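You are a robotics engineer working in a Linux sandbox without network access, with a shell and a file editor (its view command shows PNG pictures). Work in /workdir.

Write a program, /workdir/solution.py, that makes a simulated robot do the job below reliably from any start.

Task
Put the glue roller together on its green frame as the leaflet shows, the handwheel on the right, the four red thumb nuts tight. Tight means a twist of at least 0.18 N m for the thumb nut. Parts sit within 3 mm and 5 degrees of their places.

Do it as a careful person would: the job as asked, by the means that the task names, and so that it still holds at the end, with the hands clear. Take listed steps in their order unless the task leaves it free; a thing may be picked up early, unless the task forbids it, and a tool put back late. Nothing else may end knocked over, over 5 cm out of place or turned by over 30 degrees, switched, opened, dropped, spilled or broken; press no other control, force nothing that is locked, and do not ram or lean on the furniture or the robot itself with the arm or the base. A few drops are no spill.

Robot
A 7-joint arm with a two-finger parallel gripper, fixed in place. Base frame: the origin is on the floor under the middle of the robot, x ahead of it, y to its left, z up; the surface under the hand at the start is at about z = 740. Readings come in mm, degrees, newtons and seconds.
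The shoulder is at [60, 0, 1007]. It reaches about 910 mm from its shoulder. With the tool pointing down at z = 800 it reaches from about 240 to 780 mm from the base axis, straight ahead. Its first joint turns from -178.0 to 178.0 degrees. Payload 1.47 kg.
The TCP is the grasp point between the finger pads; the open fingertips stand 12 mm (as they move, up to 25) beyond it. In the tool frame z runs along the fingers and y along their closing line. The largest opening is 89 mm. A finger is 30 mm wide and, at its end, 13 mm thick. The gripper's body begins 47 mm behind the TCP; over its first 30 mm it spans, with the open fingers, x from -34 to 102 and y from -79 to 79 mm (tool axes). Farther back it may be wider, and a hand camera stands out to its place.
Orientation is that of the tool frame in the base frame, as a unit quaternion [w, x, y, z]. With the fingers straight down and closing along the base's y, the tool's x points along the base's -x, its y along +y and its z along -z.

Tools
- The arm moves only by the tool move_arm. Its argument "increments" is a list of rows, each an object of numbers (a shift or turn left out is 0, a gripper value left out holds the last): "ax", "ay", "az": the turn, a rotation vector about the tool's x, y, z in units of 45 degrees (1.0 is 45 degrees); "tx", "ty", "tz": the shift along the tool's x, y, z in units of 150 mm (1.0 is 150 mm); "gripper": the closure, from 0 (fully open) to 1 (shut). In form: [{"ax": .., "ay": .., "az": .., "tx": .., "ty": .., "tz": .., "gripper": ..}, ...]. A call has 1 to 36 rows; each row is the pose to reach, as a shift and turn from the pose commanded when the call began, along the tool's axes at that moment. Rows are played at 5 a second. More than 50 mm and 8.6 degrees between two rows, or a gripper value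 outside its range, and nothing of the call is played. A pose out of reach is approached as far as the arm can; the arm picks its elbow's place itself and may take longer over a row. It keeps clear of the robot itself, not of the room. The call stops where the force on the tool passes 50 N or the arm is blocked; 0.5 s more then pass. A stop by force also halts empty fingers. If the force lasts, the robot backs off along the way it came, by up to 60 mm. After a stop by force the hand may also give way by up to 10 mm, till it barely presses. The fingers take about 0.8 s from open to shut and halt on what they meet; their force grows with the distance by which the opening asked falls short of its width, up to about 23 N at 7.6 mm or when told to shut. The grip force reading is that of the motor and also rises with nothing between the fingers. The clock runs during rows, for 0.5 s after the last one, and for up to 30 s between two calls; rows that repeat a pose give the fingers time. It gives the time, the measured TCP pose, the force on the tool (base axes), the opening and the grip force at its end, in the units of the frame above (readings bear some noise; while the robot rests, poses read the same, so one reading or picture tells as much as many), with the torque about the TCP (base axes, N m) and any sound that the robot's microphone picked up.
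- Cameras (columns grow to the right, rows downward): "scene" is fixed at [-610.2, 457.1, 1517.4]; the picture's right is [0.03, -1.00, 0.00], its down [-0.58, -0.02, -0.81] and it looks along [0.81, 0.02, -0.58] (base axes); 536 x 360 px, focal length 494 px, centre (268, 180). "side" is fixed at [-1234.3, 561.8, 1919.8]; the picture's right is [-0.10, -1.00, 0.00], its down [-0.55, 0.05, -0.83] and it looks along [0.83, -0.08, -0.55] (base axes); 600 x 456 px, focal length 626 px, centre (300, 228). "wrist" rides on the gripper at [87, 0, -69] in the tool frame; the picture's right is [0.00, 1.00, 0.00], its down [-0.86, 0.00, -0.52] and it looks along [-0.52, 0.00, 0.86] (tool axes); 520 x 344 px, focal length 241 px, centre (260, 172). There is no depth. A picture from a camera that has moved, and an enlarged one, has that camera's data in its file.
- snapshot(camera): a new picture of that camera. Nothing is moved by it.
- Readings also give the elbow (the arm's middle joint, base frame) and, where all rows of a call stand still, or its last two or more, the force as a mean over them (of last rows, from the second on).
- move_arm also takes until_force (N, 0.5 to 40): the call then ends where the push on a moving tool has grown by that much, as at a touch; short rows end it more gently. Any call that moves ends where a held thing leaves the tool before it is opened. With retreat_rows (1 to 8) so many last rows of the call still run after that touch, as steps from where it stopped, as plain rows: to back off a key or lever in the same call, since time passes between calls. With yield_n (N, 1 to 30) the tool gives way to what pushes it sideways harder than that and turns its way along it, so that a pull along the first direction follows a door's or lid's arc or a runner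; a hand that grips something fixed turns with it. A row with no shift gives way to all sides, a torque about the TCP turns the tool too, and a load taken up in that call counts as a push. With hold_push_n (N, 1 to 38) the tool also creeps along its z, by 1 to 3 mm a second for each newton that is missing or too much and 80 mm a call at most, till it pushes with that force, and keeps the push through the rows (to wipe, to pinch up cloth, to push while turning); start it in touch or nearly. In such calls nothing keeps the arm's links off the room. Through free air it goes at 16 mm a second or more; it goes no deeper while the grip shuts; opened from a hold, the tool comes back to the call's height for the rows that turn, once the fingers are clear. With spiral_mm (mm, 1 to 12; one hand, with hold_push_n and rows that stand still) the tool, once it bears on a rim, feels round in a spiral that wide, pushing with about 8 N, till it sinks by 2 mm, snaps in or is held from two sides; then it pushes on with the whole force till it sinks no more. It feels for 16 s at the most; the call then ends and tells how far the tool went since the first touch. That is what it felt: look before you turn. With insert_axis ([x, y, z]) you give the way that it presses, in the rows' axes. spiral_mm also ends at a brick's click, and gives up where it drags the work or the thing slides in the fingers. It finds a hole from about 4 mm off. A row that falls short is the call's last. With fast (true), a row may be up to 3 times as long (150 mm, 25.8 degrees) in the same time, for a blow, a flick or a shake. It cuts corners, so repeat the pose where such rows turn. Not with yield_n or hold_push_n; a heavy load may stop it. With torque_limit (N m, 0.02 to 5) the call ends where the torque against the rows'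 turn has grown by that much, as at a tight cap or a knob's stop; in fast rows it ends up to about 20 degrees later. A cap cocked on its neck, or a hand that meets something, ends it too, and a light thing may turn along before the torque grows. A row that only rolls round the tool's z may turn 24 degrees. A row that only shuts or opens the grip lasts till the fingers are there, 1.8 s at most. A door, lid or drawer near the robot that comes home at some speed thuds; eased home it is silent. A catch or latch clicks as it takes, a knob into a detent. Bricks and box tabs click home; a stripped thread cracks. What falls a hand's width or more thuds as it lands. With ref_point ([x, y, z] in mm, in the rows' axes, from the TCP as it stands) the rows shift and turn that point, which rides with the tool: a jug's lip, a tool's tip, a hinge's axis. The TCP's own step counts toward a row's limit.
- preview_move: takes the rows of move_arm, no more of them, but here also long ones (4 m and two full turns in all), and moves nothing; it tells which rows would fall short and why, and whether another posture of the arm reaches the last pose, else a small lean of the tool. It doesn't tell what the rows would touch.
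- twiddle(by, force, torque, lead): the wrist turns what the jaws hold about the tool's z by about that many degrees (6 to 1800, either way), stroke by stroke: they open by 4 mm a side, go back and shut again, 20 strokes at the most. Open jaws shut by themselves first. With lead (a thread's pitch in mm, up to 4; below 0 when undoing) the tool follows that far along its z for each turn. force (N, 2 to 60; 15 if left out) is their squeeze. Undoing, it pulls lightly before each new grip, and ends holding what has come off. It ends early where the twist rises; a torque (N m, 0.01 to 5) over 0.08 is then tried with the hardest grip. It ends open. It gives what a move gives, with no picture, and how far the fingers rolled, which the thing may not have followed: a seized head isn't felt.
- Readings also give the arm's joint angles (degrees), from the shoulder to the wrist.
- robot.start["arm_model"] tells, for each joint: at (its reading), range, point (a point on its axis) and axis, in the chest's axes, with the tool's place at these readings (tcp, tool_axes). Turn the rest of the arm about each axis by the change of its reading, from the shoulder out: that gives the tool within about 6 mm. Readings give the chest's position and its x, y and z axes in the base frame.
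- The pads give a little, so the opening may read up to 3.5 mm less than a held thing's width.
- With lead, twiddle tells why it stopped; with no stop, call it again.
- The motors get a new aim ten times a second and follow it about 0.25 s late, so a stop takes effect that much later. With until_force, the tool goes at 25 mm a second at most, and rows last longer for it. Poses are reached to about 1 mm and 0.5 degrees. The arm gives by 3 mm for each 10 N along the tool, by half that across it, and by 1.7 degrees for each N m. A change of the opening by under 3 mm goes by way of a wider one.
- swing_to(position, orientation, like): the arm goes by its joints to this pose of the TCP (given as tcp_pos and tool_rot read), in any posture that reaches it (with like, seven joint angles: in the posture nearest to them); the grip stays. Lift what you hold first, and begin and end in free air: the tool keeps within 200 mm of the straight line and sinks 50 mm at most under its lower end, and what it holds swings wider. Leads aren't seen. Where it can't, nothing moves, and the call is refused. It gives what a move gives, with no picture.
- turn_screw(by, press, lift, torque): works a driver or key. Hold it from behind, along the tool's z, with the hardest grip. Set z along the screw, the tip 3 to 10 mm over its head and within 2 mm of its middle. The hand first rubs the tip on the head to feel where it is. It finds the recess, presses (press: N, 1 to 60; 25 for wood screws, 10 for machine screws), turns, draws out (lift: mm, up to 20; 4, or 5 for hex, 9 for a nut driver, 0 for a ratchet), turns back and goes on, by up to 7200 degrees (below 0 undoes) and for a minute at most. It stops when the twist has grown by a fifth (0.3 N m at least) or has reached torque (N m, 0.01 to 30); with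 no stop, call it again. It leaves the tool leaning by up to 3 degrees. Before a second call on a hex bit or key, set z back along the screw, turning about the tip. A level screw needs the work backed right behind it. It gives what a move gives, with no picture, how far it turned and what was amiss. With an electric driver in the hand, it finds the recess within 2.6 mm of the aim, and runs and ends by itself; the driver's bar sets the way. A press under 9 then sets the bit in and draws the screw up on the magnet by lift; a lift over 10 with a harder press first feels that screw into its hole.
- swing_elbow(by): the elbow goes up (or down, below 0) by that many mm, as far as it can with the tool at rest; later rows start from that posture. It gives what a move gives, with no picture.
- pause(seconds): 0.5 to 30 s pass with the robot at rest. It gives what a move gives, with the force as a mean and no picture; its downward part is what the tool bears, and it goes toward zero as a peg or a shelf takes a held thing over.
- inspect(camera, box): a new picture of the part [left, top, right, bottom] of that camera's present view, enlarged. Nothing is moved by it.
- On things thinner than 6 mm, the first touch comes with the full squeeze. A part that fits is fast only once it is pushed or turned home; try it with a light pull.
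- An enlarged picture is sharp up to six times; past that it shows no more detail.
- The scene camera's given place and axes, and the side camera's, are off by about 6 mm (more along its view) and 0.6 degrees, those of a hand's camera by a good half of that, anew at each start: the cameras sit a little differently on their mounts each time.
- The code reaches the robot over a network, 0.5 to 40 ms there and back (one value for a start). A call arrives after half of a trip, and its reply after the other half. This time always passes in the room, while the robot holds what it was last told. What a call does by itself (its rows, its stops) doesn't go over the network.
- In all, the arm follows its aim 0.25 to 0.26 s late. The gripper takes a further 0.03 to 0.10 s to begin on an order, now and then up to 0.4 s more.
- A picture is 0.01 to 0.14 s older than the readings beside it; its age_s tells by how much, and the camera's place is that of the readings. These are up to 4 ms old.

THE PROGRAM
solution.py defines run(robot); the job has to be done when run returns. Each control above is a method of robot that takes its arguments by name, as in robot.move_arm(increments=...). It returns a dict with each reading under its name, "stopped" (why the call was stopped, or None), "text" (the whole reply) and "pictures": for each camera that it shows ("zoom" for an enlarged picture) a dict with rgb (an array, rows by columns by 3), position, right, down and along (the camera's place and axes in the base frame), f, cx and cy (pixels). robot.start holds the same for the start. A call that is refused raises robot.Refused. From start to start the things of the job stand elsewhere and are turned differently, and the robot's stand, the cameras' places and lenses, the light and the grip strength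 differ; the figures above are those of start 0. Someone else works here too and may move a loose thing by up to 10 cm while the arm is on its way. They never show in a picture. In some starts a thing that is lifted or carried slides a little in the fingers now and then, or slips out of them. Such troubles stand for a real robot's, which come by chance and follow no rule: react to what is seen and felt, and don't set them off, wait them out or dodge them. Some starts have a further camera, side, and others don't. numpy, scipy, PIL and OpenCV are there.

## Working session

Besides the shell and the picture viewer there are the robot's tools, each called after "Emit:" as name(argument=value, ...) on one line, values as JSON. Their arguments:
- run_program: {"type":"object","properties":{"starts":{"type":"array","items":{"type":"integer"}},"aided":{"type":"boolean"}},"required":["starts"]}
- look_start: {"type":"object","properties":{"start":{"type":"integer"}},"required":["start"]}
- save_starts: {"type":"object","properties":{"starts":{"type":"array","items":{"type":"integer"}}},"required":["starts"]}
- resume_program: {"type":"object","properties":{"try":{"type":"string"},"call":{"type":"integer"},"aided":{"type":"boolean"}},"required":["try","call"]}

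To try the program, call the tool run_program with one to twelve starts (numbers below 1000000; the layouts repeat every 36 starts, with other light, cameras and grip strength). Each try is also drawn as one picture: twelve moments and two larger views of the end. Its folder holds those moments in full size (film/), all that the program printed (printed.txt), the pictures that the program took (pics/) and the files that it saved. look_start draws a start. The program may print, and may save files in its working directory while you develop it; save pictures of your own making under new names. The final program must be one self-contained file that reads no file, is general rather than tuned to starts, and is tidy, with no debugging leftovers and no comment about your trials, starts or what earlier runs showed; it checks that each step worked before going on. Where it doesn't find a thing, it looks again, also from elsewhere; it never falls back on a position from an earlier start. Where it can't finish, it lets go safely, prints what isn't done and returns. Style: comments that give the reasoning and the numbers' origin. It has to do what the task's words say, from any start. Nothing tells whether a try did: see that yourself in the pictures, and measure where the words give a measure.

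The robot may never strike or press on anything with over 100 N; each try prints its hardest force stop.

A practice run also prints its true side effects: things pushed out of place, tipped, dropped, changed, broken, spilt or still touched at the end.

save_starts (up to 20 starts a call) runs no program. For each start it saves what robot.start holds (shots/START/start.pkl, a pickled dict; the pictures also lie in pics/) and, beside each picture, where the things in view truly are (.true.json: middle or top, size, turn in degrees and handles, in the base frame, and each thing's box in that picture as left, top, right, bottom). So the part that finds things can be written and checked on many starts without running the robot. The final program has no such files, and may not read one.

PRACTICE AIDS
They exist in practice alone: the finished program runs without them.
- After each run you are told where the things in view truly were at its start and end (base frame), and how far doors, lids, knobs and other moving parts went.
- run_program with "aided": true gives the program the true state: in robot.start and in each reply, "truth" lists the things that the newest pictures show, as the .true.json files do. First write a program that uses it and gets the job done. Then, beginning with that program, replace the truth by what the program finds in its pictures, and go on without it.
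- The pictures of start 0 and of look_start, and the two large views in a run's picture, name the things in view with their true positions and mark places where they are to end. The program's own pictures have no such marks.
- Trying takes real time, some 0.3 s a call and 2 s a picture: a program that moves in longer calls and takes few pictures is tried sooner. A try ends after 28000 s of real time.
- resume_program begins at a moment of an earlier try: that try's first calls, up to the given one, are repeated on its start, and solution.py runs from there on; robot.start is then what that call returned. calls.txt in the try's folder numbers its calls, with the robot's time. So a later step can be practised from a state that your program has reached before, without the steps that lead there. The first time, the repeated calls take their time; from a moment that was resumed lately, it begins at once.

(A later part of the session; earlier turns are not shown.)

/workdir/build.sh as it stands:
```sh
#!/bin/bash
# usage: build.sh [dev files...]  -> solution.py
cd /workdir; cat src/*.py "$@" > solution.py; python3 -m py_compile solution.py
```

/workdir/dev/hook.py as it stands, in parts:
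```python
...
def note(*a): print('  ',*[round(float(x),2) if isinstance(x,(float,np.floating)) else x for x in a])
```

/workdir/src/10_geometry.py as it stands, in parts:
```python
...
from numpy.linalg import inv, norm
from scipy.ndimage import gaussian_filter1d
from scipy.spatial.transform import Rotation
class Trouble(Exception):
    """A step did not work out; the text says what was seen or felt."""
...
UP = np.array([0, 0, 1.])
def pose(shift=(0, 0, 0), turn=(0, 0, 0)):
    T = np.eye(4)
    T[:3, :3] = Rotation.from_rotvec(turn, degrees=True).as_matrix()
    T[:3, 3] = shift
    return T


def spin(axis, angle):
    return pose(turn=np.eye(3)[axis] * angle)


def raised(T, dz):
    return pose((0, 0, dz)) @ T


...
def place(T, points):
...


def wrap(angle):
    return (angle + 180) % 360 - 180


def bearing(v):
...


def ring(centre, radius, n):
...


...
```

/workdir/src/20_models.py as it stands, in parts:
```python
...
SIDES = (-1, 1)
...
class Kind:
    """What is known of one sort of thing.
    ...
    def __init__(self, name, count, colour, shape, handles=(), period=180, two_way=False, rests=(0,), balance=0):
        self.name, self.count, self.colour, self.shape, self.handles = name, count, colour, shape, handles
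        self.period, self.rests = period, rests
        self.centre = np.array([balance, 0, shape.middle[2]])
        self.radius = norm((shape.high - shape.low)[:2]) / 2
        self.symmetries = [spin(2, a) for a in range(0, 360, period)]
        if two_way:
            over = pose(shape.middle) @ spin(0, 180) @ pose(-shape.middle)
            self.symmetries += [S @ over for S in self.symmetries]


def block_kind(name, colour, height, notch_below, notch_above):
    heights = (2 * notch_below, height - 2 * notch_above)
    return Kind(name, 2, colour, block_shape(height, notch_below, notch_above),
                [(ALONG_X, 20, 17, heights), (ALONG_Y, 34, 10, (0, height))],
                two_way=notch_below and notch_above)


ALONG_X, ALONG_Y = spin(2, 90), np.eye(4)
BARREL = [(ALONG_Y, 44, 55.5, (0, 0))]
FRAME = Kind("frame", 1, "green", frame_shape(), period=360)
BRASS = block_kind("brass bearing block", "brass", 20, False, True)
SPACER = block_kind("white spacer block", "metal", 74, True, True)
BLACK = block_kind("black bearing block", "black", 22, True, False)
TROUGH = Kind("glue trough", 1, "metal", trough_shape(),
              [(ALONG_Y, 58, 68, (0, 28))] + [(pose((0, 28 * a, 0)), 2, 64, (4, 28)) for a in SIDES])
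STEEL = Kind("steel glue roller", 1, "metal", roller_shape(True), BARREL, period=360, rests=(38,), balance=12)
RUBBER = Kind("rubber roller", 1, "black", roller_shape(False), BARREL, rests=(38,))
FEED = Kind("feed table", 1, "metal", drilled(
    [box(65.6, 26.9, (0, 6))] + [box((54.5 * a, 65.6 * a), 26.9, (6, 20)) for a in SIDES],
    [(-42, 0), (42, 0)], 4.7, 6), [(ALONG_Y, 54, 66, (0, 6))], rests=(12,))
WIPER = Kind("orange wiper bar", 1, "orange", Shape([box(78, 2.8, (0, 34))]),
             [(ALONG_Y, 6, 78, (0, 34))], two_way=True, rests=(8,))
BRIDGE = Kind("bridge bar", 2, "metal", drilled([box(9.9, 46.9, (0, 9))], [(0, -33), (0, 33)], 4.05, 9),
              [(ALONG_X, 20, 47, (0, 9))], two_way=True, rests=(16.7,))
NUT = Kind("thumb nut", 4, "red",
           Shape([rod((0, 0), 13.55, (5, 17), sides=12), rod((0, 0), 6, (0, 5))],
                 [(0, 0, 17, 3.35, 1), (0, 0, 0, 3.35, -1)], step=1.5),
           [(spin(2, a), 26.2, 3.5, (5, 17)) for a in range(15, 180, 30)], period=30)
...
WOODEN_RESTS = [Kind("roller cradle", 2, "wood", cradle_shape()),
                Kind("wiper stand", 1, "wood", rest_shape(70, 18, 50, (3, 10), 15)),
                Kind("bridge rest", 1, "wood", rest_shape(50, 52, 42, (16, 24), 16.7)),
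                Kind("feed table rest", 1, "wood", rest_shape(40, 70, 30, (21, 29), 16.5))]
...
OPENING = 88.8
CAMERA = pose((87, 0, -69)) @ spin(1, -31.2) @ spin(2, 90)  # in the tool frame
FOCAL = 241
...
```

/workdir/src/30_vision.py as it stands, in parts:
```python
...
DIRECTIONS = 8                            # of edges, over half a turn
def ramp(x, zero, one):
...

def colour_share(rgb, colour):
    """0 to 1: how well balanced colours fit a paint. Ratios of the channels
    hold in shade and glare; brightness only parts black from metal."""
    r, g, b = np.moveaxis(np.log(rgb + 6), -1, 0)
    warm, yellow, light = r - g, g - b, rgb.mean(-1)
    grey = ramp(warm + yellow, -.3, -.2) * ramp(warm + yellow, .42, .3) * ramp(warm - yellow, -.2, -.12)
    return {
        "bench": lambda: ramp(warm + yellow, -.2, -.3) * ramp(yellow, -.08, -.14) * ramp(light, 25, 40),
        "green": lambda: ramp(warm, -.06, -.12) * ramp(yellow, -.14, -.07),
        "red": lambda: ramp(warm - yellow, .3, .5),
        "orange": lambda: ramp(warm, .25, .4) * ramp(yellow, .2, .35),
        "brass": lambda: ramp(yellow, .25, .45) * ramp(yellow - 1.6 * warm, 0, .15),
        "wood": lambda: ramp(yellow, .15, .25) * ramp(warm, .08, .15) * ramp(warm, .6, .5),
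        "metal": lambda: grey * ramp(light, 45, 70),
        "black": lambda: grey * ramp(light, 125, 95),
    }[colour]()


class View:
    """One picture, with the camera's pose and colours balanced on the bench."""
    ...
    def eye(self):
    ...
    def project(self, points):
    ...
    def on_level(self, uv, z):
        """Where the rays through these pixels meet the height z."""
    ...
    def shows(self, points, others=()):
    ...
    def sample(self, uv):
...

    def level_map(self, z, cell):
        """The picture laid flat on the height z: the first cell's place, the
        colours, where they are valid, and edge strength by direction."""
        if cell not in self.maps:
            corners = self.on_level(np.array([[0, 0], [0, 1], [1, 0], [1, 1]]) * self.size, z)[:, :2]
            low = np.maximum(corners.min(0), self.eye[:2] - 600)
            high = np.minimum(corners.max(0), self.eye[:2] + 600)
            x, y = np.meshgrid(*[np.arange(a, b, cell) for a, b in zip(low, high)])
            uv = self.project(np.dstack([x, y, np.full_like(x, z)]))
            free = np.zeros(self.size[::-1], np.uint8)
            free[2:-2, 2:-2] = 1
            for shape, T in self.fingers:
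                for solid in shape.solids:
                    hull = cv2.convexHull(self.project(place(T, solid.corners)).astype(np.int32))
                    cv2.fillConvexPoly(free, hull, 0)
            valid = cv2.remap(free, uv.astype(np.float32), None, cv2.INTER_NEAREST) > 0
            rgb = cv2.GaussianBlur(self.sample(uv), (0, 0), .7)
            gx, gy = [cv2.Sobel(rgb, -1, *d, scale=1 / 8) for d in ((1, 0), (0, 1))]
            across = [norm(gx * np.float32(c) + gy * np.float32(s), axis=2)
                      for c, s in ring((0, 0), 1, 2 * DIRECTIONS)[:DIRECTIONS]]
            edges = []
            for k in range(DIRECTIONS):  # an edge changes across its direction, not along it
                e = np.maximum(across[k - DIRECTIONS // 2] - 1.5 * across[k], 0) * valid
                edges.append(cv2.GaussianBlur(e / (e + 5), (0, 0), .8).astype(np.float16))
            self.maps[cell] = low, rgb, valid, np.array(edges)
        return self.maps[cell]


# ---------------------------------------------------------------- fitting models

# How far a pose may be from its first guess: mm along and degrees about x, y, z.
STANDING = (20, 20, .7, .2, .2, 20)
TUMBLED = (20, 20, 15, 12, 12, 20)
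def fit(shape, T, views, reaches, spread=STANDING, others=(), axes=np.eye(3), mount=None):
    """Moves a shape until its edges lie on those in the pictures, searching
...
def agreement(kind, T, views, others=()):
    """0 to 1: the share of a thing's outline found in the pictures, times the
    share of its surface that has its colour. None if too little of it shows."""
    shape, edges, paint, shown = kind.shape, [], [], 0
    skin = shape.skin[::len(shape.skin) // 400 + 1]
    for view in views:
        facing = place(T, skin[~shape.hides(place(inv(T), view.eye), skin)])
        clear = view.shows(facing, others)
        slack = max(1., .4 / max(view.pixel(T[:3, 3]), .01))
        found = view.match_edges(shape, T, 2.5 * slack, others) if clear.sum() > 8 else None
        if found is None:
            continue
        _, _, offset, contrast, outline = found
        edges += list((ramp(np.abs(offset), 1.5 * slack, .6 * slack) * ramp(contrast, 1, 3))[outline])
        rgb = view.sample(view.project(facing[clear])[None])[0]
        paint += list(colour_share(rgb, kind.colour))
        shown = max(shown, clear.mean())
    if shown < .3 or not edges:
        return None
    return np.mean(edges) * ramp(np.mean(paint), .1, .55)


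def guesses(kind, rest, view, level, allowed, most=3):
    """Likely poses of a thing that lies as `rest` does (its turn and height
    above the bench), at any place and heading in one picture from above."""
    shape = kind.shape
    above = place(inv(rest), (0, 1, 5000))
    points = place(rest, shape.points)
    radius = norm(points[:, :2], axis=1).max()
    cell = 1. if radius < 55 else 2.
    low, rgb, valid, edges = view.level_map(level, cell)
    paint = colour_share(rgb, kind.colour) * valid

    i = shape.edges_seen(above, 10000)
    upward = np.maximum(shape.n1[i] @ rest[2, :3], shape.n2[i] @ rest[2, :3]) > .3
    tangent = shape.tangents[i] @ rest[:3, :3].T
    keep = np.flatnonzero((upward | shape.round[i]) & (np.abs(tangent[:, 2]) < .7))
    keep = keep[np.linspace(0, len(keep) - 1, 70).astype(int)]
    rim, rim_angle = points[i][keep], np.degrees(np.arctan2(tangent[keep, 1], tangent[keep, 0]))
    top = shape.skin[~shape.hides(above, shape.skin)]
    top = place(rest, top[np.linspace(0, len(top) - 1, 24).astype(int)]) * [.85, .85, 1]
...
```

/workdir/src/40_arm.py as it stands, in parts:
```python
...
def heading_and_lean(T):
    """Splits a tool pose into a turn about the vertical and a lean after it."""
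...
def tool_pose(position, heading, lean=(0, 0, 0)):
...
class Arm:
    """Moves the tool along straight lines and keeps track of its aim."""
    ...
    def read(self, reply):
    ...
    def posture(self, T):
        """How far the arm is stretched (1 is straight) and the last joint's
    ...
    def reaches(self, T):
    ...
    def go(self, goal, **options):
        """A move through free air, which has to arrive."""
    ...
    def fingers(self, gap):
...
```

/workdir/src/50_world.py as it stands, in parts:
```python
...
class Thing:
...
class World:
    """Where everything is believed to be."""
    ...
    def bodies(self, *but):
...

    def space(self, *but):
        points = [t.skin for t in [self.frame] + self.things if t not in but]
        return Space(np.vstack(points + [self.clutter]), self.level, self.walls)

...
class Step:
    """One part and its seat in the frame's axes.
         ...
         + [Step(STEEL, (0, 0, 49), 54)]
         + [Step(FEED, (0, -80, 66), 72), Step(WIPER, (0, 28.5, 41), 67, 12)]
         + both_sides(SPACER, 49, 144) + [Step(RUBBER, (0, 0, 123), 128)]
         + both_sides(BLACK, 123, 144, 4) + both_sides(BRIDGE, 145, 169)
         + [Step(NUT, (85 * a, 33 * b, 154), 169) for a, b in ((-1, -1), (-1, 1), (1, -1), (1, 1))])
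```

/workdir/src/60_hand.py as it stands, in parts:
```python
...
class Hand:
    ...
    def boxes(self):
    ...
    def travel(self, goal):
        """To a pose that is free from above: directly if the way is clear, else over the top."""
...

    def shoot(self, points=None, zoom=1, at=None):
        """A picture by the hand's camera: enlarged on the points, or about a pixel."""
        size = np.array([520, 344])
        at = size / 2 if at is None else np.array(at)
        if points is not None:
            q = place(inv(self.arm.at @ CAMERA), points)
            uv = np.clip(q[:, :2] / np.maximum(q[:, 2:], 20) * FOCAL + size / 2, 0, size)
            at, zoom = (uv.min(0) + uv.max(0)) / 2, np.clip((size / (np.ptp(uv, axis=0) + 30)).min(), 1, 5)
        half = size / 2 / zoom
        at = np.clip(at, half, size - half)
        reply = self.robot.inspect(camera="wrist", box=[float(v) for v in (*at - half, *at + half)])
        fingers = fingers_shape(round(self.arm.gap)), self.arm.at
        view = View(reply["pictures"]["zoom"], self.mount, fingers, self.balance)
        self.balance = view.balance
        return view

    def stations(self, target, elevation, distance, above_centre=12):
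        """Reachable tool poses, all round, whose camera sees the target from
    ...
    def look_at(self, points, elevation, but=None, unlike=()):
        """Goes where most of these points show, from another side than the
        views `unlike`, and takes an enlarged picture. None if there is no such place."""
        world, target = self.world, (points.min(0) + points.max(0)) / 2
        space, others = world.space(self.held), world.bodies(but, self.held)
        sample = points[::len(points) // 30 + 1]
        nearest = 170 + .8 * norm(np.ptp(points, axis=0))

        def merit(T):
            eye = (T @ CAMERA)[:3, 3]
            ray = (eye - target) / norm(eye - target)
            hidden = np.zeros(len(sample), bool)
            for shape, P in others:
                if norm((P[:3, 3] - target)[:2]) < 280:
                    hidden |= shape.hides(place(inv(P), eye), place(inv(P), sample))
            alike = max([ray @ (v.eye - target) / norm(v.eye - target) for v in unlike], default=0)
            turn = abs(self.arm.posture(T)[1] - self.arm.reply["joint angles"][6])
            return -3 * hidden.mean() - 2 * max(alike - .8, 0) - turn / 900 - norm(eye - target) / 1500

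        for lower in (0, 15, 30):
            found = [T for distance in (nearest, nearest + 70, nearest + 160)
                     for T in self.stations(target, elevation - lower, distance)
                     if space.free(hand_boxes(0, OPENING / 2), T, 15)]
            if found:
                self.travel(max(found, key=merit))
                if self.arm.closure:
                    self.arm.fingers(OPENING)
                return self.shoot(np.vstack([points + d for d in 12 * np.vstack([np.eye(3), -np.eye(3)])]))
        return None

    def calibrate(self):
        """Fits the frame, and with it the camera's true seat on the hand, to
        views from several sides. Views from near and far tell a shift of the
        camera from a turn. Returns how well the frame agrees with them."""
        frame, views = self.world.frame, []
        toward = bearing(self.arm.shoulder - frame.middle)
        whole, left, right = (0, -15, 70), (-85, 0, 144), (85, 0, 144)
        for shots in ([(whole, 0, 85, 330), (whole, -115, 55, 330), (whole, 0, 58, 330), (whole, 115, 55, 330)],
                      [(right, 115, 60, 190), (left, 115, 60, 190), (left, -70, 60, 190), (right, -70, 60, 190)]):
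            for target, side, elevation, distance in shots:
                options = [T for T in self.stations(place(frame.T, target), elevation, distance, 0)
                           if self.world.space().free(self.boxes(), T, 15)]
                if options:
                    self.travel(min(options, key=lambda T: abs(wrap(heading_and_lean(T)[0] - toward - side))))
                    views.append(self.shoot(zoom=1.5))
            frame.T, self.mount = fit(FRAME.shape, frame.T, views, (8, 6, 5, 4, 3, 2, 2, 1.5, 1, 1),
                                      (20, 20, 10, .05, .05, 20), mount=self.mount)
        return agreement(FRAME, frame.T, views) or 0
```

View /workdir/pics/m.png

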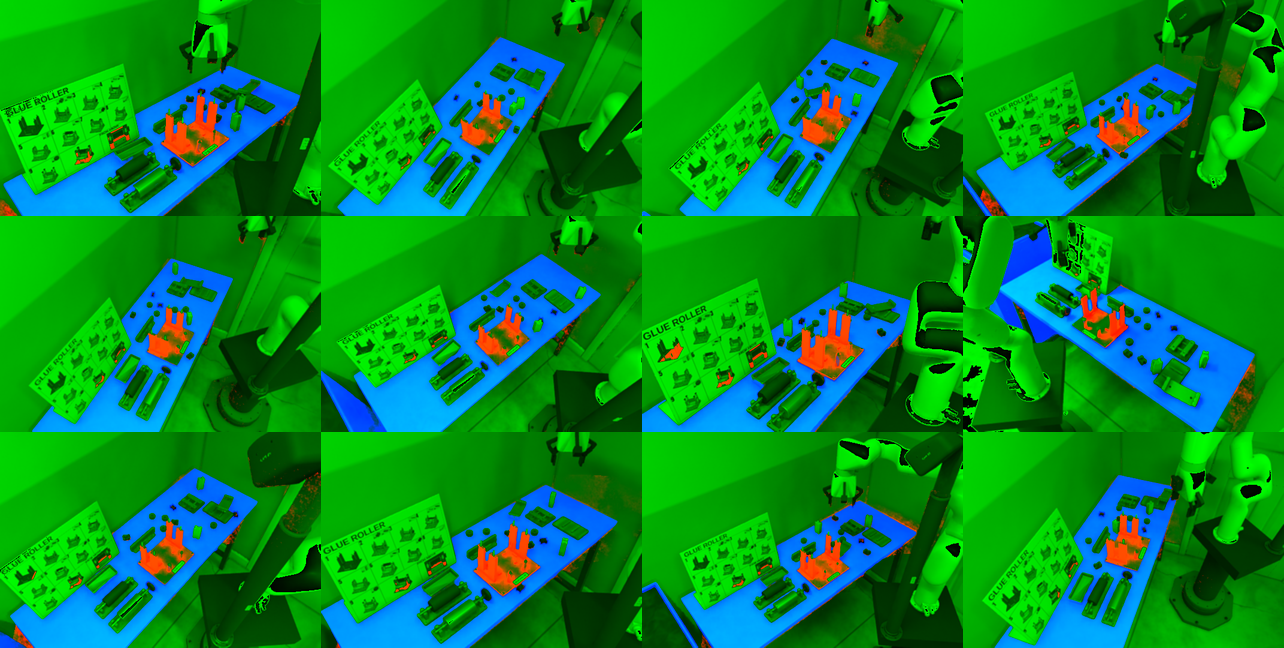

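```bash
cd /workdir; python - <<'E'
p='src/30_vision.py'; s=open(p).read()
s=s.replace('''"bench": lambda: ramp(warm + yellow, -.2, -.3) * ramp(yellow, -.08, -.14) * ramp(light, 25, 40),''',
'''"bench": lambda: (ramp(warm + yellow, -.2, -.3) * ramp(warm + yellow, -.9, -.75)
                          * ramp(yellow, -.08, -.14) * ramp(light, 25, 40)),''')
s=s.replace('''        "black": lambda''','''        "steel": lambda: grey * ramp(light, 20, 40),
        "black": lambda''')
a=s.index('    def level_map('); b=s.index('# ---------------------------------------------------------------- fitting')
s=s[:a]+'''    def silhouettes(self, bodies):
        mask = np.zeros(self.size[::-1], np.uint8)
        for shape, T in bodies:
            for solid in shape.solids:
                cv2.fillConvexPoly(mask, cv2.convexHull(self.project(place(T, solid.corners)).astype(np.int32)), 1)
        return mask

    def level_map(self, z, cell):
        """The picture laid flat on the height z: the first cell's place, each
        cell's pixel, its colour, whether it shows, and edge strength by direction."""
        if (z, cell) not in self.maps:
            corners = self.on_level(np.array([[0, 0], [0, 1], [1, 0], [1, 1]]) * self.size, z)[:, :2]
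            low = np.maximum(corners.min(0), self.eye[:2] - 600)
            high = np.minimum(corners.max(0), self.eye[:2] + 600)
            x, y = np.meshgrid(*[np.arange(a, b, cell) for a, b in zip(low, high)])
            uv = self.project(np.dstack([x, y, np.full_like(x, z)])).astype(np.float32)
            valid = cv2.remap(1 - self.silhouettes(self.fingers), uv, None, cv2.INTER_NEAREST) > 0
            rgb = cv2.GaussianBlur(self.sample(uv), (0, 0), .7)
            gx, gy = [cv2.Sobel(rgb, -1, *d, scale=1 / 8) for d in ((1, 0), (0, 1))]
            across = [np.sqrt((gx * np.float32(c) + gy * np.float32(s)) ** 2 @ np.ones(3, np.float32))
                      for c, s in ring((0, 0), 1, 2 * DIRECTIONS)[:DIRECTIONS]]
            edges = []
            for k in range(DIRECTIONS):  # an edge changes across its direction, not along it
                e = np.maximum(across[k - DIRECTIONS // 2] - 1.5 * across[k], 0) * valid
                edges.append(cv2.GaussianBlur(e / (e + 5), (0, 0), .8).astype(np.float16))
            self.maps[z, cell] = low, uv, rgb, valid, np.array(edges)
        return self.maps[z, cell]


'''+s[b:]
s=s.replace('''def guesses(kind, rest, view, level, allowed, most=3):
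    """Likely poses of a thing that lies as `rest` does (its turn and height
    above the bench), at any place and heading in one picture from above."""''','''def guesses(kind, rest, view, level, allowed, known, most=4):
    """Likely poses of a thing that lies as `rest` does (its turn and height
    above the bench), at any allowed place and heading in one picture from
    above. `known` masks the pixels of things already found."""''')
s=s.replace('''    low, rgb, valid, edges = view.level_map(level, cell)
    paint = colour_share(rgb, kind.colour) * valid
''','''    low, uv, rgb, valid, edges = view.level_map(level, cell)
    known = cv2.remap(known, uv, None, cv2.INTER_NEAREST) > 0
    # Parts lie on the wooden rests, so what they cover may well be wood.
    paint = np.where(known, np.float32(.5 * (kind.colour == "wood")), colour_share(rgb, kind.colour)) * valid
''')
s=s.replace("if shown < .3 or not edges:","if shown < .2 or not edges:")
open(p,'w').write(s)

p='src/20_models.py'; s=open(p).read()
s=s.replace('Kind("steel glue roller", 1, "metal"','Kind("steel glue roller", 1, "steel"')
s=s.replace('''            self.symmetries += [S @ over for S in self.symmetries]
''','''            self.symmetries += [S @ over for S in self.symmetries]

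    def postures(self, tumbled=False):
        """How the thing is laid out or, once tumbled, the other sides it can
        lie on: its turn and its height above the bench."""
        if not tumbled:
            return [pose((0, 0, z)) for z in self.rests]
        found, ups = [], [] if self.rests[0] else [UP]
        for turn in ((0, 0, 0), (180, 0, 0), (90, 0, 0), (-90, 0, 0), (0, 90, 0), (0, -90, 0)):
            R = pose(turn=turn) @ spin(2, 15 * (self.period == 30))  # a nut lies on a flat
            if all(norm(S[:3, :3] @ R[2, :3] - up) > .3 for S in self.symmetries for up in ups):
                ups.append(R[2, :3])
                middle, skin = place(R, self.shape.middle), place(R, self.shape.skin)
                found.append(pose((-middle[0], -middle[1], -skin[:, 2].min())) @ R)
        return found
''')
open(p,'w').write(s)

p='src/60_hand.py'; s=open(p).read()
a=s.index('    def shoot('); b=s.index('        half = size / 2 / zoom')
s=s[:a]+'''    def shoot(self, points, zoom=None):
        """A picture by the hand's camera, centred on the points and enlarged to hold them."""
        size = np.array([520, 344])
        q = place(inv(self.arm.at @ CAMERA), np.atleast_2d(points))
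        uv = np.clip(q[:, :2] / np.maximum(q[:, 2:], 20) * FOCAL + size / 2, 0, size)
        zoom = zoom or np.clip((size / (np.ptp(uv, axis=0) + 30)).min(), 1, 5)
'''+s[b:].replace("at = np.clip(at, half, size - half)","at = np.clip((uv.min(0) + uv.max(0)) / 2, half, size - half)")
a=s.index('    def calibrate(')
s=s[:a].rstrip()+'\n'
open(p,'w').write(s)

p='src/50_world.py'; s=open(p).read()
s=s.replace('''    def space(self''','''    def lacks(self, kind):
        return sum(t.kind is kind for t in self.things) < kind.count

    def on_top(self, spots, inset=0):
        """Which of these places (x, y) lie on the bench top."""
        local = (spots[:, :2] - self.frame.T[:2, 3]) @ self.frame.T[:2, :2]
        return ((local > self.top[:, 0] + inset) & (local < self.top[:, 1] - inset)).all(1)

    def clashes(self, new):
        """Whether a supposed thing would take much the same room as a known one."""
        def within(a, b):
            shape, points = b.kind.shape, place(inv(b.T), a.skin)
            if not b.kind.handles:
                return (shape.distance(points) < -1).mean()
            return ((points > shape.low - 1) & (points < shape.high + 1)).all(1).mean() * bool(a.kind.handles)

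        return any(max(within(new, t), within(t, new)) > .2 for t in [self.frame] + self.things
                   if norm(t.middle - new.middle) < t.kind.radius + new.kind.radius + 60)

    def space(self''')
s=s.replace("Step(WIPER, (0, 28.5, 41), 67, 12)","Step(WIPER, (0, 28.5, 46), 67, 10)").replace("33 * b, 154)","33 * b, 153.7)").replace("BRIDGE, 145,","BRIDGE, 144.7,")
open(p,'w').write(s)
E
cat > src/65_survey.py <<'E'
# ---------------------------------------------------------------- finding things

BENCH_LEVEL = 740    # about; the frame's fit gives the true height
SCAN_HEIGHT = 450    # of the camera: the fingertips then pass 40 over the leaflet
SCAN_STEP = 133      # a third of an enlarged picture, so each place is seen from several sides
LEAFLET_SLOPE, LEAFLET_HEIGHT = 3.3, 295  # it leans back by 17 degrees
FOUND = .5           # true things agree with the pictures by 0.6 to 0.95


def green_spot(view):
    """The score and place of the greenest patch with bench about it, within reach."""
    rgb = cv2.GaussianBlur(view.rgb, (0, 0), .8)
    spots = view.on_level(np.dstack(np.meshgrid(*map(np.arange, view.size))), BENCH_LEVEL + 50)
    reach = np.abs(norm(spots[..., :2], axis=2) - 620) < 330
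    size = 70 * view.f / norm(view.eye - (400, 0, BENCH_LEVEL))
    green = colour_share(rgb, "green") * ramp(rgb.mean(-1), 105, 85) * reach
    score = cv2.GaussianBlur(green, (0, 0), size) * np.minimum(
        cv2.GaussianBlur(colour_share(rgb, "bench"), (0, 0), 2 * size), .3)
    best = np.unravel_index(score.argmax(), score.shape)
    return score[best], spots[best] - 50 * UP


def refine(kind, T, views, others, tumbled=False):
    """The pose near T that fits the pictures best, and its agreement with them.
    The thing keeps its height and tilt, unless freeing them fits clearly better."""
    shape = kind.shape
    views = [v for v in views if v.shows(place(T, shape.corners)).any() or v.shows(place(T, [shape.middle])).any()]
    best = fit(shape, T, views, (6, 4, 3, 2, 1.5, 1), STANDING, others)
    match = agreement(kind, best, views, others) or 0
    for dz in (0, 8, -8) if tumbled else ():
        if match < .85:
            free = fit(shape, raised(best, dz), views, (8, 6, 5, 4, 3, 2, 1.5, 1, 1), TUMBLED, others)
            better = agreement(kind, free, views, others) or 0
            if better > match + .05:
                best, match = free, better
    return best, match


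def search(world, views, tumbled=False):
    """Adds the things that the world lacks and these pictures from above show.
    Large things go first, so that small ones aren't seen in their details."""
    for group in ([RUBBER, STEEL, TROUGH, FEED, WIPER], [BRIDGE, SPACER], [BRASS, BLACK, NUT], WOODEN_RESTS):
        others, found = world.bodies(), []
        known = [view.silhouettes(others) for view in views]
        for kind in filter(world.lacks, group):
            for rest in kind.postures(tumbled) if kind.handles else kind.postures():
                likely = [g for view, mask in zip(views, known)
                          for g in guesses(kind, rest, view, world.level, world.on_top, mask)]
                tried = []
                for score, T in sorted(likely, key=lambda g: -g[0]):
                    thing = Thing(kind, T)
                    if len(tried) < kind.count + 3 and not world.clashes(thing) and all(
                            norm(thing.middle - middle) > 10 for middle in tried):
                        tried.append(thing.middle)
                        for start in (T, T @ spin(2, 180))[:1 + (kind is STEEL)]:
                            P, match = refine(kind, start, views, others, tumbled or kind is FEED)
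                            found.append((match + score / 2, match, Thing(kind, P)))
        for _, match, thing in sorted(found, key=lambda f: -f[0]):
            thing.match = match
            if match > FOUND and world.lacks(thing.kind) and not world.clashes(thing):
                world.things.append(thing)


class Surveyor(Hand):
    """Builds up the world from pictures and keeps it up to date."""

    def survey(self):
        self.find_frame()
        views = self.scan()
        self.map_leaflet()
        if self.calibrate() < .55:
            raise Trouble("the green frame does not match its pictures")
        for view in views:
            view.T = view.given @ self.mount
        search(self.world, views)

    def overhead(self, spot, heading):
        """The pose that has the camera over the spot and looking down, drawn
        in toward the robot where need be; None if that takes too much."""
        T = tool_pose((0, 0, 0), heading, (0, 28, 0))
        T[:3, 3] = spot + SCAN_HEIGHT * UP - (T @ CAMERA)[:3, 3]
        inward = (self.arm.shoulder - spot) * [1, 1, 0]
        options = [pose(inward / norm(inward) * d) @ T for d in range(0, 260, 20)]
        return next((T for T in options if self.arm.reaches(T) and self.arm.posture(T)[0] < .96), None)

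    def find_frame(self):
        arm = self.arm
        arm.go(raised(arm.aim, max(0, BENCH_LEVEL + 360 - arm.aim[2, 3])))
        for _ in range(3):
            cameras = [name for name in self.robot.start["pictures"] if name != "wrist"]
            spots = [green_spot(View(self.robot.snapshot(camera=name)["pictures"][name])) for name in cameras]
            for score, spot in sorted(spots, key=lambda s: -s[0]):
                station = self.overhead(spot, bearing(arm.shoulder - spot))
                if score < .03 or station is None:
                    continue
                arm.go(station)
                view = self.shoot(spot, 1)
                for _, T in guesses(FRAME, np.eye(4), view, BENCH_LEVEL, lambda p: norm(p - spot[:2], axis=1) < 300,
                                    view.silhouettes([])):
                    T, match = refine(FRAME, T, [view], ())
                    if match > .3:
                        self.world = World(Thing(FRAME, T))
                        self.bench = np.zeros(BENCH_GRID.shape[:2], bool)
                        self.map_bench([view])
                        return
            # The arm itself may hide the frame: draw it in toward its base and look again.
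            inward = pose((arm.shoulder - arm.aim[:3, 3]) * [.25, .25, 0]) @ arm.aim
            if arm.reaches(inward):
                arm.go(inward)
        raise Trouble("the green frame is nowhere to be seen")

    def map_bench(self, views):
        """Marks where the bench's blue shows; its extent gives the top's edges."""
        world = self.world
        cells = place(world.frame.T, BENCH_GRID)
        for view in views:
            uv = view.project(cells)
            self.bench |= ((uv > 0) & (uv < view.size - 1)).all(-1) & (colour_share(view.sample(uv), "bench") > .5)
        solid = cv2.morphologyEx(self.bench.astype(np.uint8), cv2.MORPH_OPEN, np.ones((3, 3)))
        xs, ys = BENCH_GRID[0, solid.sum(0) > 15, 0], BENCH_GRID[solid.sum(1) > 30, 0, 1]
        world.top = np.array([[xs.min(), xs.max()], [ys.min(), ys.max()]])
        # The bench may stand against a wall at its back and ends, 25 mm off.
        F = world.frame.T
        world.walls = [(sign * F[:3, axis], sign * (F[:3, axis] @ F[:3, 3] + world.top[axis, end]) + 22)
                       for axis, end, sign in ((0, 0, -1), (0, 1, 1), (1, 1, 1))]

    def scan(self, around=0, extent=np.inf):
        """Pictures of the bench from above, both ways from that x of the frame's."""
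        world, views = self.world, []
        F = world.frame.T
        for way in SIDES:
            for x in itertools.count(around + SCAN_STEP * (way > 0), way * SCAN_STEP):
                (left, right), (near, far) = world.top
                if abs(x - around) > extent or not left < x + way * 20 < right:
                    break
                x = np.clip(x, left + 120, right - 120)
                station = self.overhead(place(F, (x, .65 * near + .35 * far, 0)), bearing(-F[:3, 1]))
                if station is None:
                    break
                self.travel(station)
                self.open_wide()
                pair = [self.shoot(place(F, (x, near + share * (far - near), 0)), 2.2) for share in (.24, .78)]
                self.map_bench(pair)
                views += pair
        return views

    def map_leaflet(self):
        """The leaflet is what covers a long stretch of the bench's back."""
        xs, ys = BENCH_GRID[0, :, 0], BENCH_GRID[:, 0, 1]
        (left, right), (_, far) = self.world.top
        rows = np.flatnonzero(ys < far - 8)[::-1]
        front = median_filter(ys[rows][self.bench[rows].argmax(0)], 31)
        covered = binary_opening((front < far - 50) & (xs > left) & (xs < right), np.ones(40))
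        self.world.clutter = place(self.world.frame.T, np.reshape(
            [(x, y + z / LEAFLET_SLOPE, z) for x, y in zip(xs[covered], front[covered])
             for z in [*range(0, LEAFLET_HEIGHT, 6), LEAFLET_HEIGHT]], (-1, 3)))

    def calibrate(self):
        """Fits the frame, and with it the camera's true seat on the hand, to
        views from several sides. Views from near and far tell a shift of the
        camera from a turn. Returns how well the frame agrees with them."""
        frame, views = self.world.frame, []
        toward = bearing(self.arm.shoulder - frame.middle)
        whole, left, right = (0, -15, 70), (-85, 0, 144), (85, 0, 144)
        for shots in ([(whole, 0, 85, 330), (whole, -115, 55, 330), (whole, 0, 58, 330), (whole, 115, 55, 330)],
                      [(right, 115, 60, 190), (left, 115, 60, 190), (left, -70, 60, 190), (right, -70, 60, 190)]):
            for target, side, elevation, distance in shots:
                target = place(frame.T, target)
                options = [T for T in self.stations(target, elevation, distance, 0)
                           if self.world.space().free(self.boxes(), T, 15)]
                if options:
                    self.travel(min(options, key=lambda T: abs(wrap(heading_and_lean(T)[0] - toward - side))))
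                    views.append(self.shoot(target, 1.5))
            frame.T, self.mount = fit(FRAME.shape, frame.T, views, (8, 6, 5, 4, 3, 2, 2, 1.5, 1, 1),
                                      (20, 20, 10, .05, .05, 20), mount=self.mount)
        return agreement(FRAME, frame.T, views) or 0
E
python - <<'E'
p='/workdir/src/65_survey.py'; s=open(p).read()
s=s.replace("FOUND = .5 ","BENCH_GRID = np.stack(np.meshgrid(np.arange(-900., 900, 4), np.arange(-400., 500, 4), 0), -1)[:, :, 0]\nFOUND = .5 ")
open(p,'w').write(s)
p='/workdir/src/10_geometry.py'; s=open(p).read()
s=s.replace("import gaussian_filter1d","import binary_opening, gaussian_filter1d, median_filter")
open(p,'w').write(s)
p='/workdir/src/30_vision.py'; s=open(p).read()
s=s.replace("STANDING = (20, 20, .7, .2, .2, 20)","STANDING = (20, 20, .05, .05, .05, 20)")
open(p,'w').write(s)
p='/workdir/src/60_hand.py'; s=open(p).read()
s=s.replace('''                if self.arm.closure:
                    self.arm.fingers(OPENING)
''','''                self.open_wide()
''').replace('''    def shoot(''','''    def open_wide(self):
        if self.arm.closure and self.held is None:
            self.arm.fingers(OPENING)

    def shoot(''')
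open(p,'w').write(s)
E
cat > dev/e9.py <<'E'
def search(world,views,tumbled=False):
    pickle.dump((world.frame.T,world.top,world.walls,world.clutter,[dict(v.__dict__,rgb=np.clip(v.rgb/v.balance+.5,0,255).astype('uint8'),fingers=v.fingers[0][1]) for v in views]),open('scan.pkl','wb'))
def run(robot):
    h=Surveyor(robot); t=time.time(); h.survey(); W=h.world; c=place(inv(W.frame.T),W.clutter)
    print(W.top.tolist(),c.min(0),c.max(0),time.time()-t)
E
./build.sh dev/hook.py dev/e9.py
```

```text
(no output)
```

Emit:
run_program(starts=[6,16])

```text
start 6: the program ran to its end; ended at 64 s after 53 calls; force stops 0; side effects: none; picture: runs/017_start6/film.png
truly, at the start (base frame, mm): steel glue roller middle [379.0, 438.0, 778.0], turned -90.0 degrees; rubber roller middle [466.0, 450.0, 778.0], turned -90.0 degrees; glue trough middle [546.0, 376.0, 754.0], turned -86.0 degrees; feed table middle [578.0, 4.0, 766.0], turned 43.0 degrees; orange wiper bar middle [580.0, 170.0, 765.0], turned -90.0 degrees; brass bearing block middle [660.0, -213.0, 750.0], turned -59.0 degrees; white spacer block middle [376.0, -31.0, 777.0], turned 102.0 degrees; black bearing block middle [355.0, 28.0, 751.0], turned -86.0 degrees; bridge bar middle [560.0, -165.0, 761.0], turned -90.0 degrees; brass bearing block middle [647.0, 109.0, 750.0], turned 159.0 degrees; white spacer block middle [675.0, 16.0, 777.0], turned 82.0 degrees; black bearing block middle [455.0, -334.0, 751.0], turned 77.0 degrees; bridge bar middle [560.0, -215.0, 761.0], turned -90.0 degrees; thumb nut middle [514.0, 16.0, 748.0], turned 20.0 degrees; thumb nut middle [559.0, -59.0, 749.0], turned -160.0 degrees; thumb nut middle [575.0, 37.0, 750.0], turned 18.0 degrees
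truly, at the end (base frame, mm): steel glue roller middle [379.0, 438.0, 778.0], turned -90.0 degrees; rubber roller middle [466.0, 450.0, 778.0], turned -90.0 degrees; glue trough middle [546.0, 376.0, 754.0], turned -86.0 degrees; feed table middle [578.0, 4.0, 766.0], turned 43.0 degrees; orange wiper bar middle [580.0, 170.0, 765.0], turned -90.0 degrees; brass bearing block middle [660.0, -213.0, 750.0], turned -59.0 degrees; white spacer block middle [376.0, -31.0, 777.0], turned 102.0 degrees; black bearing block middle [355.0, 28.0, 751.0], turned -86.0 degrees; bridge bar middle [560.0, -165.0, 761.0], turned -90.0 degrees; brass bearing block middle [647.0, 109.0, 750.0], turned 159.0 degrees; white spacer block middle [675.0, 16.0, 777.0], turned 82.0 degrees; black bearing block middle [455.0, -334.0, 751.0], turned 77.0 degrees; bridge bar middle [560.0, -215.0, 761.0], turned -90.0 degrees; thumb nut middle [514.0, 16.0, 748.0], turned 20.0 degrees; thumb nut middle [575.0, 37.0, 750.0], turned 18.0 degrees; thumb nut middle [686.0, -95.0, 748.0], turned 160.0 degrees
[[-728.0, 620.0], [-176.0, 268.0]] [-600.35  145.92   -0.2 ] [-128.41  314.22  295.06] 31.98280358314514

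start 16: the program crashed; ended at 21 s after 19 calls; force stops 0; side effects: none; picture: runs/017_start16/film.png
truly, at the start (base frame, mm): steel glue roller middle [329.0, 688.0, 778.0], turned -90.0 degrees; rubber roller middle [416.0, 700.0, 778.0], turned -90.0 degrees; glue trough middle [490.0, 648.0, 754.0], turned -89.0 degrees; feed table middle [280.0, 25.0, 756.0], turned 95.0 degrees; orange wiper bar middle [530.0, 420.0, 765.0], turned -90.0 degrees; brass bearing block middle [488.0, 404.0, 750.0], turned 150.0 degrees; white spacer block middle [328.0, 270.0, 777.0], turned 94.0 degrees; black bearing block middle [574.0, 323.0, 751.0], turned -65.0 degrees; bridge bar middle [510.0, 85.0, 761.0], turned -90.0 degrees; brass bearing block middle [616.0, 419.0, 750.0], turned -34.0 degrees; white spacer block middle [635.0, 195.0, 777.0], turned 105.0 degrees; black bearing block middle [394.0, -58.0, 751.0], turned 64.0 degrees; bridge bar middle [510.0, 35.0, 761.0], turned -90.0 degrees; thumb nut middle [466.0, 237.0, 748.0], turned 17.0 degrees; thumb nut middle [516.0, 196.0, 748.0], turned 72.0 degrees; thumb nut middle [635.0, 299.0, 748.0], turned 18.0 degrees
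truly, at the end (base frame, mm): steel glue roller middle [329.0, 688.0, 778.0], turned -90.0 degrees; rubber roller middle [416.0, 700.0, 778.0], turned -90.0 degrees; glue trough middle [490.0, 648.0, 754.0], turned -89.0 degrees; feed table middle [280.0, 25.0, 756.0], turned 95.0 degrees; orange wiper bar middle [530.0, 420.0, 765.0], turned -90.0 degrees; brass bearing block middle [488.0, 404.0, 750.0], turned 150.0 degrees; white spacer block middle [328.0, 270.0, 777.0], turned 94.0 degrees; black bearing block middle [574.0, 323.0, 751.0], turned -65.0 degrees; bridge bar middle [510.0, 85.0, 761.0], turned -90.0 degrees; brass bearing block middle [616.0, 419.0, 750.0], turned -34.0 degrees; white spacer block middle [635.0, 195.0, 777.0], turned 105.0 degrees; black bearing block middle [394.0, -58.0, 751.0], turned 64.0 degrees; bridge bar middle [510.0, 35.0, 761.0], turned -90.0 degrees; thumb nut middle [466.0, 237.0, 748.0], turned 17.0 degrees; thumb nut middle [516.0, 196.0, 748.0], turned 72.0 degrees; thumb nut middle [635.0, 299.0, 748.0], turned 18.0 degrees
Traceback (most recent call last):
  File "solution.py", line 1397, in run
    h=Surveyor(robot); t=time.time(); h.survey(); W=h.world; c=place(inv(W.frame.T),W.clutter)
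                                      ~~~~~~~~^^
  File "solution.py", line 1136, in survey
    views = self.scan()
  File "solution.py", line 1207, in scan
    self.travel(station)
    ~~~~~~~~~~~^^^^^^^^^
  File "solution.py", line 1007, in travel
    arm.go(T)
    ~~~~~~^^^
  File "solution.py", line 730, in go
    raise Trouble("the arm fell short of a pose")
<run_path>.Trouble: the arm fell short of a pose
```

```bash
cd /workdir; cat >> dev/hook.py <<'E'
_go=Arm.go
def _go2(self,goal,**o):
    a=self.aim.copy()
    try: return _go(self,goal,**o)
    except Trouble as e:
        note('GO FAILED',str(e),'from',a[:3,3],heading_and_lean(a),'to',goal[:3,3],heading_and_lean(goal),'posture',self.posture(goal),'at',self.at[:3,3],heading_and_lean(self.at),self.reply['joint angles'],self.force,self.gap); raise
Arm.go=_go2
E
./build.sh dev/hook.py dev/e9.py
```

```text
(no output)
```

Emit:
run_program(starts=[16], aided=true)

```text
start 16: the program crashed; ended at 33 s after 33 calls; force stops 0; side effects: none; picture: runs/018_start16/film.png
truly, at the start (base frame, mm): steel glue roller middle [329.0, 688.0, 778.0], turned -90.0 degrees; rubber roller middle [416.0, 700.0, 778.0], turned -90.0 degrees; glue trough middle [490.0, 648.0, 754.0], turned -89.0 degrees; feed table middle [280.0, 25.0, 756.0], turned 95.0 degrees; orange wiper bar middle [530.0, 420.0, 765.0], turned -90.0 degrees; brass bearing block middle [488.0, 404.0, 750.0], turned 150.0 degrees; white spacer block middle [328.0, 270.0, 777.0], turned 94.0 degrees; black bearing block middle [574.0, 323.0, 751.0], turned -65.0 degrees; bridge bar middle [510.0, 85.0, 761.0], turned -90.0 degrees; brass bearing block middle [616.0, 419.0, 750.0], turned -34.0 degrees; white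 spacer block middle [635.0, 195.0, 777.0], turned 105.0 degrees; black bearing block middle [394.0, -58.0, 751.0], turned 64.0 degrees; bridge bar middle [510.0, 35.0, 761.0], turned -90.0 degrees; thumb nut middle [466.0, 237.0, 748.0], turned 17.0 degrees; thumb nut middle [516.0, 196.0, 748.0], turned 72.0 degrees; thumb nut middle [635.0, 299.0, 748.0], turned 18.0 degrees
truly, at the end (base frame, mm): steel glue roller middle [329.0, 688.0, 778.0], turned -90.0 degrees; rubber roller middle [416.0, 700.0, 778.0], turned -90.0 degrees; glue trough middle [490.0, 648.0, 754.0], turned -89.0 degrees; feed table middle [280.0, 25.0, 756.0], turned 95.0 degrees; orange wiper bar middle [530.0, 420.0, 765.0], turned -90.0 degrees; brass bearing block middle [488.0, 404.0, 750.0], turned 150.0 degrees; white spacer block middle [328.0, 270.0, 777.0], turned 94.0 degrees; black bearing block middle [574.0, 323.0, 751.0], turned -65.0 degrees; bridge bar middle [510.0, 85.0, 761.0], turned -90.0 degrees; brass bearing block middle [616.0, 419.0, 750.0], turned -34.0 degrees; white spacer block middle [635.0, 195.0, 777.0], turned 105.0 degrees; black bearing block middle [394.0, -58.0, 751.0], turned 64.0 degrees; bridge bar middle [510.0, 35.0, 761.0], turned -90.0 degrees; thumb nut middle [466.0, 237.0, 748.0], turned 17.0 degrees; thumb nut middle [516.0, 196.0, 748.0], turned 72.0 degrees; thumb nut middle [635.0, 299.0, 748.0], turned 18.0 degrees
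   GO FAILED the arm fell short of a pose from [ 354.5   -75.77 1088.21] (np.float64(180.02545141379258), array([ 0., 28., -0.])) to [ 383.19  406.93 1038.42] (np.float64(225.0), array([-0. , 26.2, -0. ])) posture (array(0.63), np.float64(9.990445620703554)) at [ 386.2  409.9 1038.3] (np.float64(224.8689725155659), array([-0.06, 25.9 , -0.  ])) [53.8, -9.1, -1.3, 124.5, -5.6, 39.0, 11.2] [-0.13  0.21  0.28] 88.8
Traceback (most recent call last):
  File "solution.py", line 1404, in run
    h=Surveyor(robot); t=time.time(); h.survey(); W=h.world; c=place(inv(W.frame.T),W.clutter)
                                      ~~~~~~~~^^
  File "solution.py", line 1138, in survey
    if self.calibrate() < .55:
       ~~~~~~~~~~~~~~^^
  File "solution.py", line 1239, in calibrate
    self.travel(min(options, key=lambda T: abs(wrap(heading_and_lean(T)[0] - toward - side))))
    ~~~~~~~~~~~^^^^^^^^^^^^^^^^^^^^^^^^^^^^^^^^^^^^^^^^^^^^^^^^^^^^^^^^^^^^^^^^^^^^^^^^^^^^^^^
  File "solution.py", line 1007, in travel
    arm.go(T)
    ~~~~~~^^^
  File "solution.py", line 1397, in _go2
    try: return _go(self,goal,**o)
                ~~~^^^^^^^^^^^^^^^
  File "solution.py", line 730, in go
    raise Trouble("the arm fell short of a pose")
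<run_path>.Trouble: the arm fell short of a pose
```

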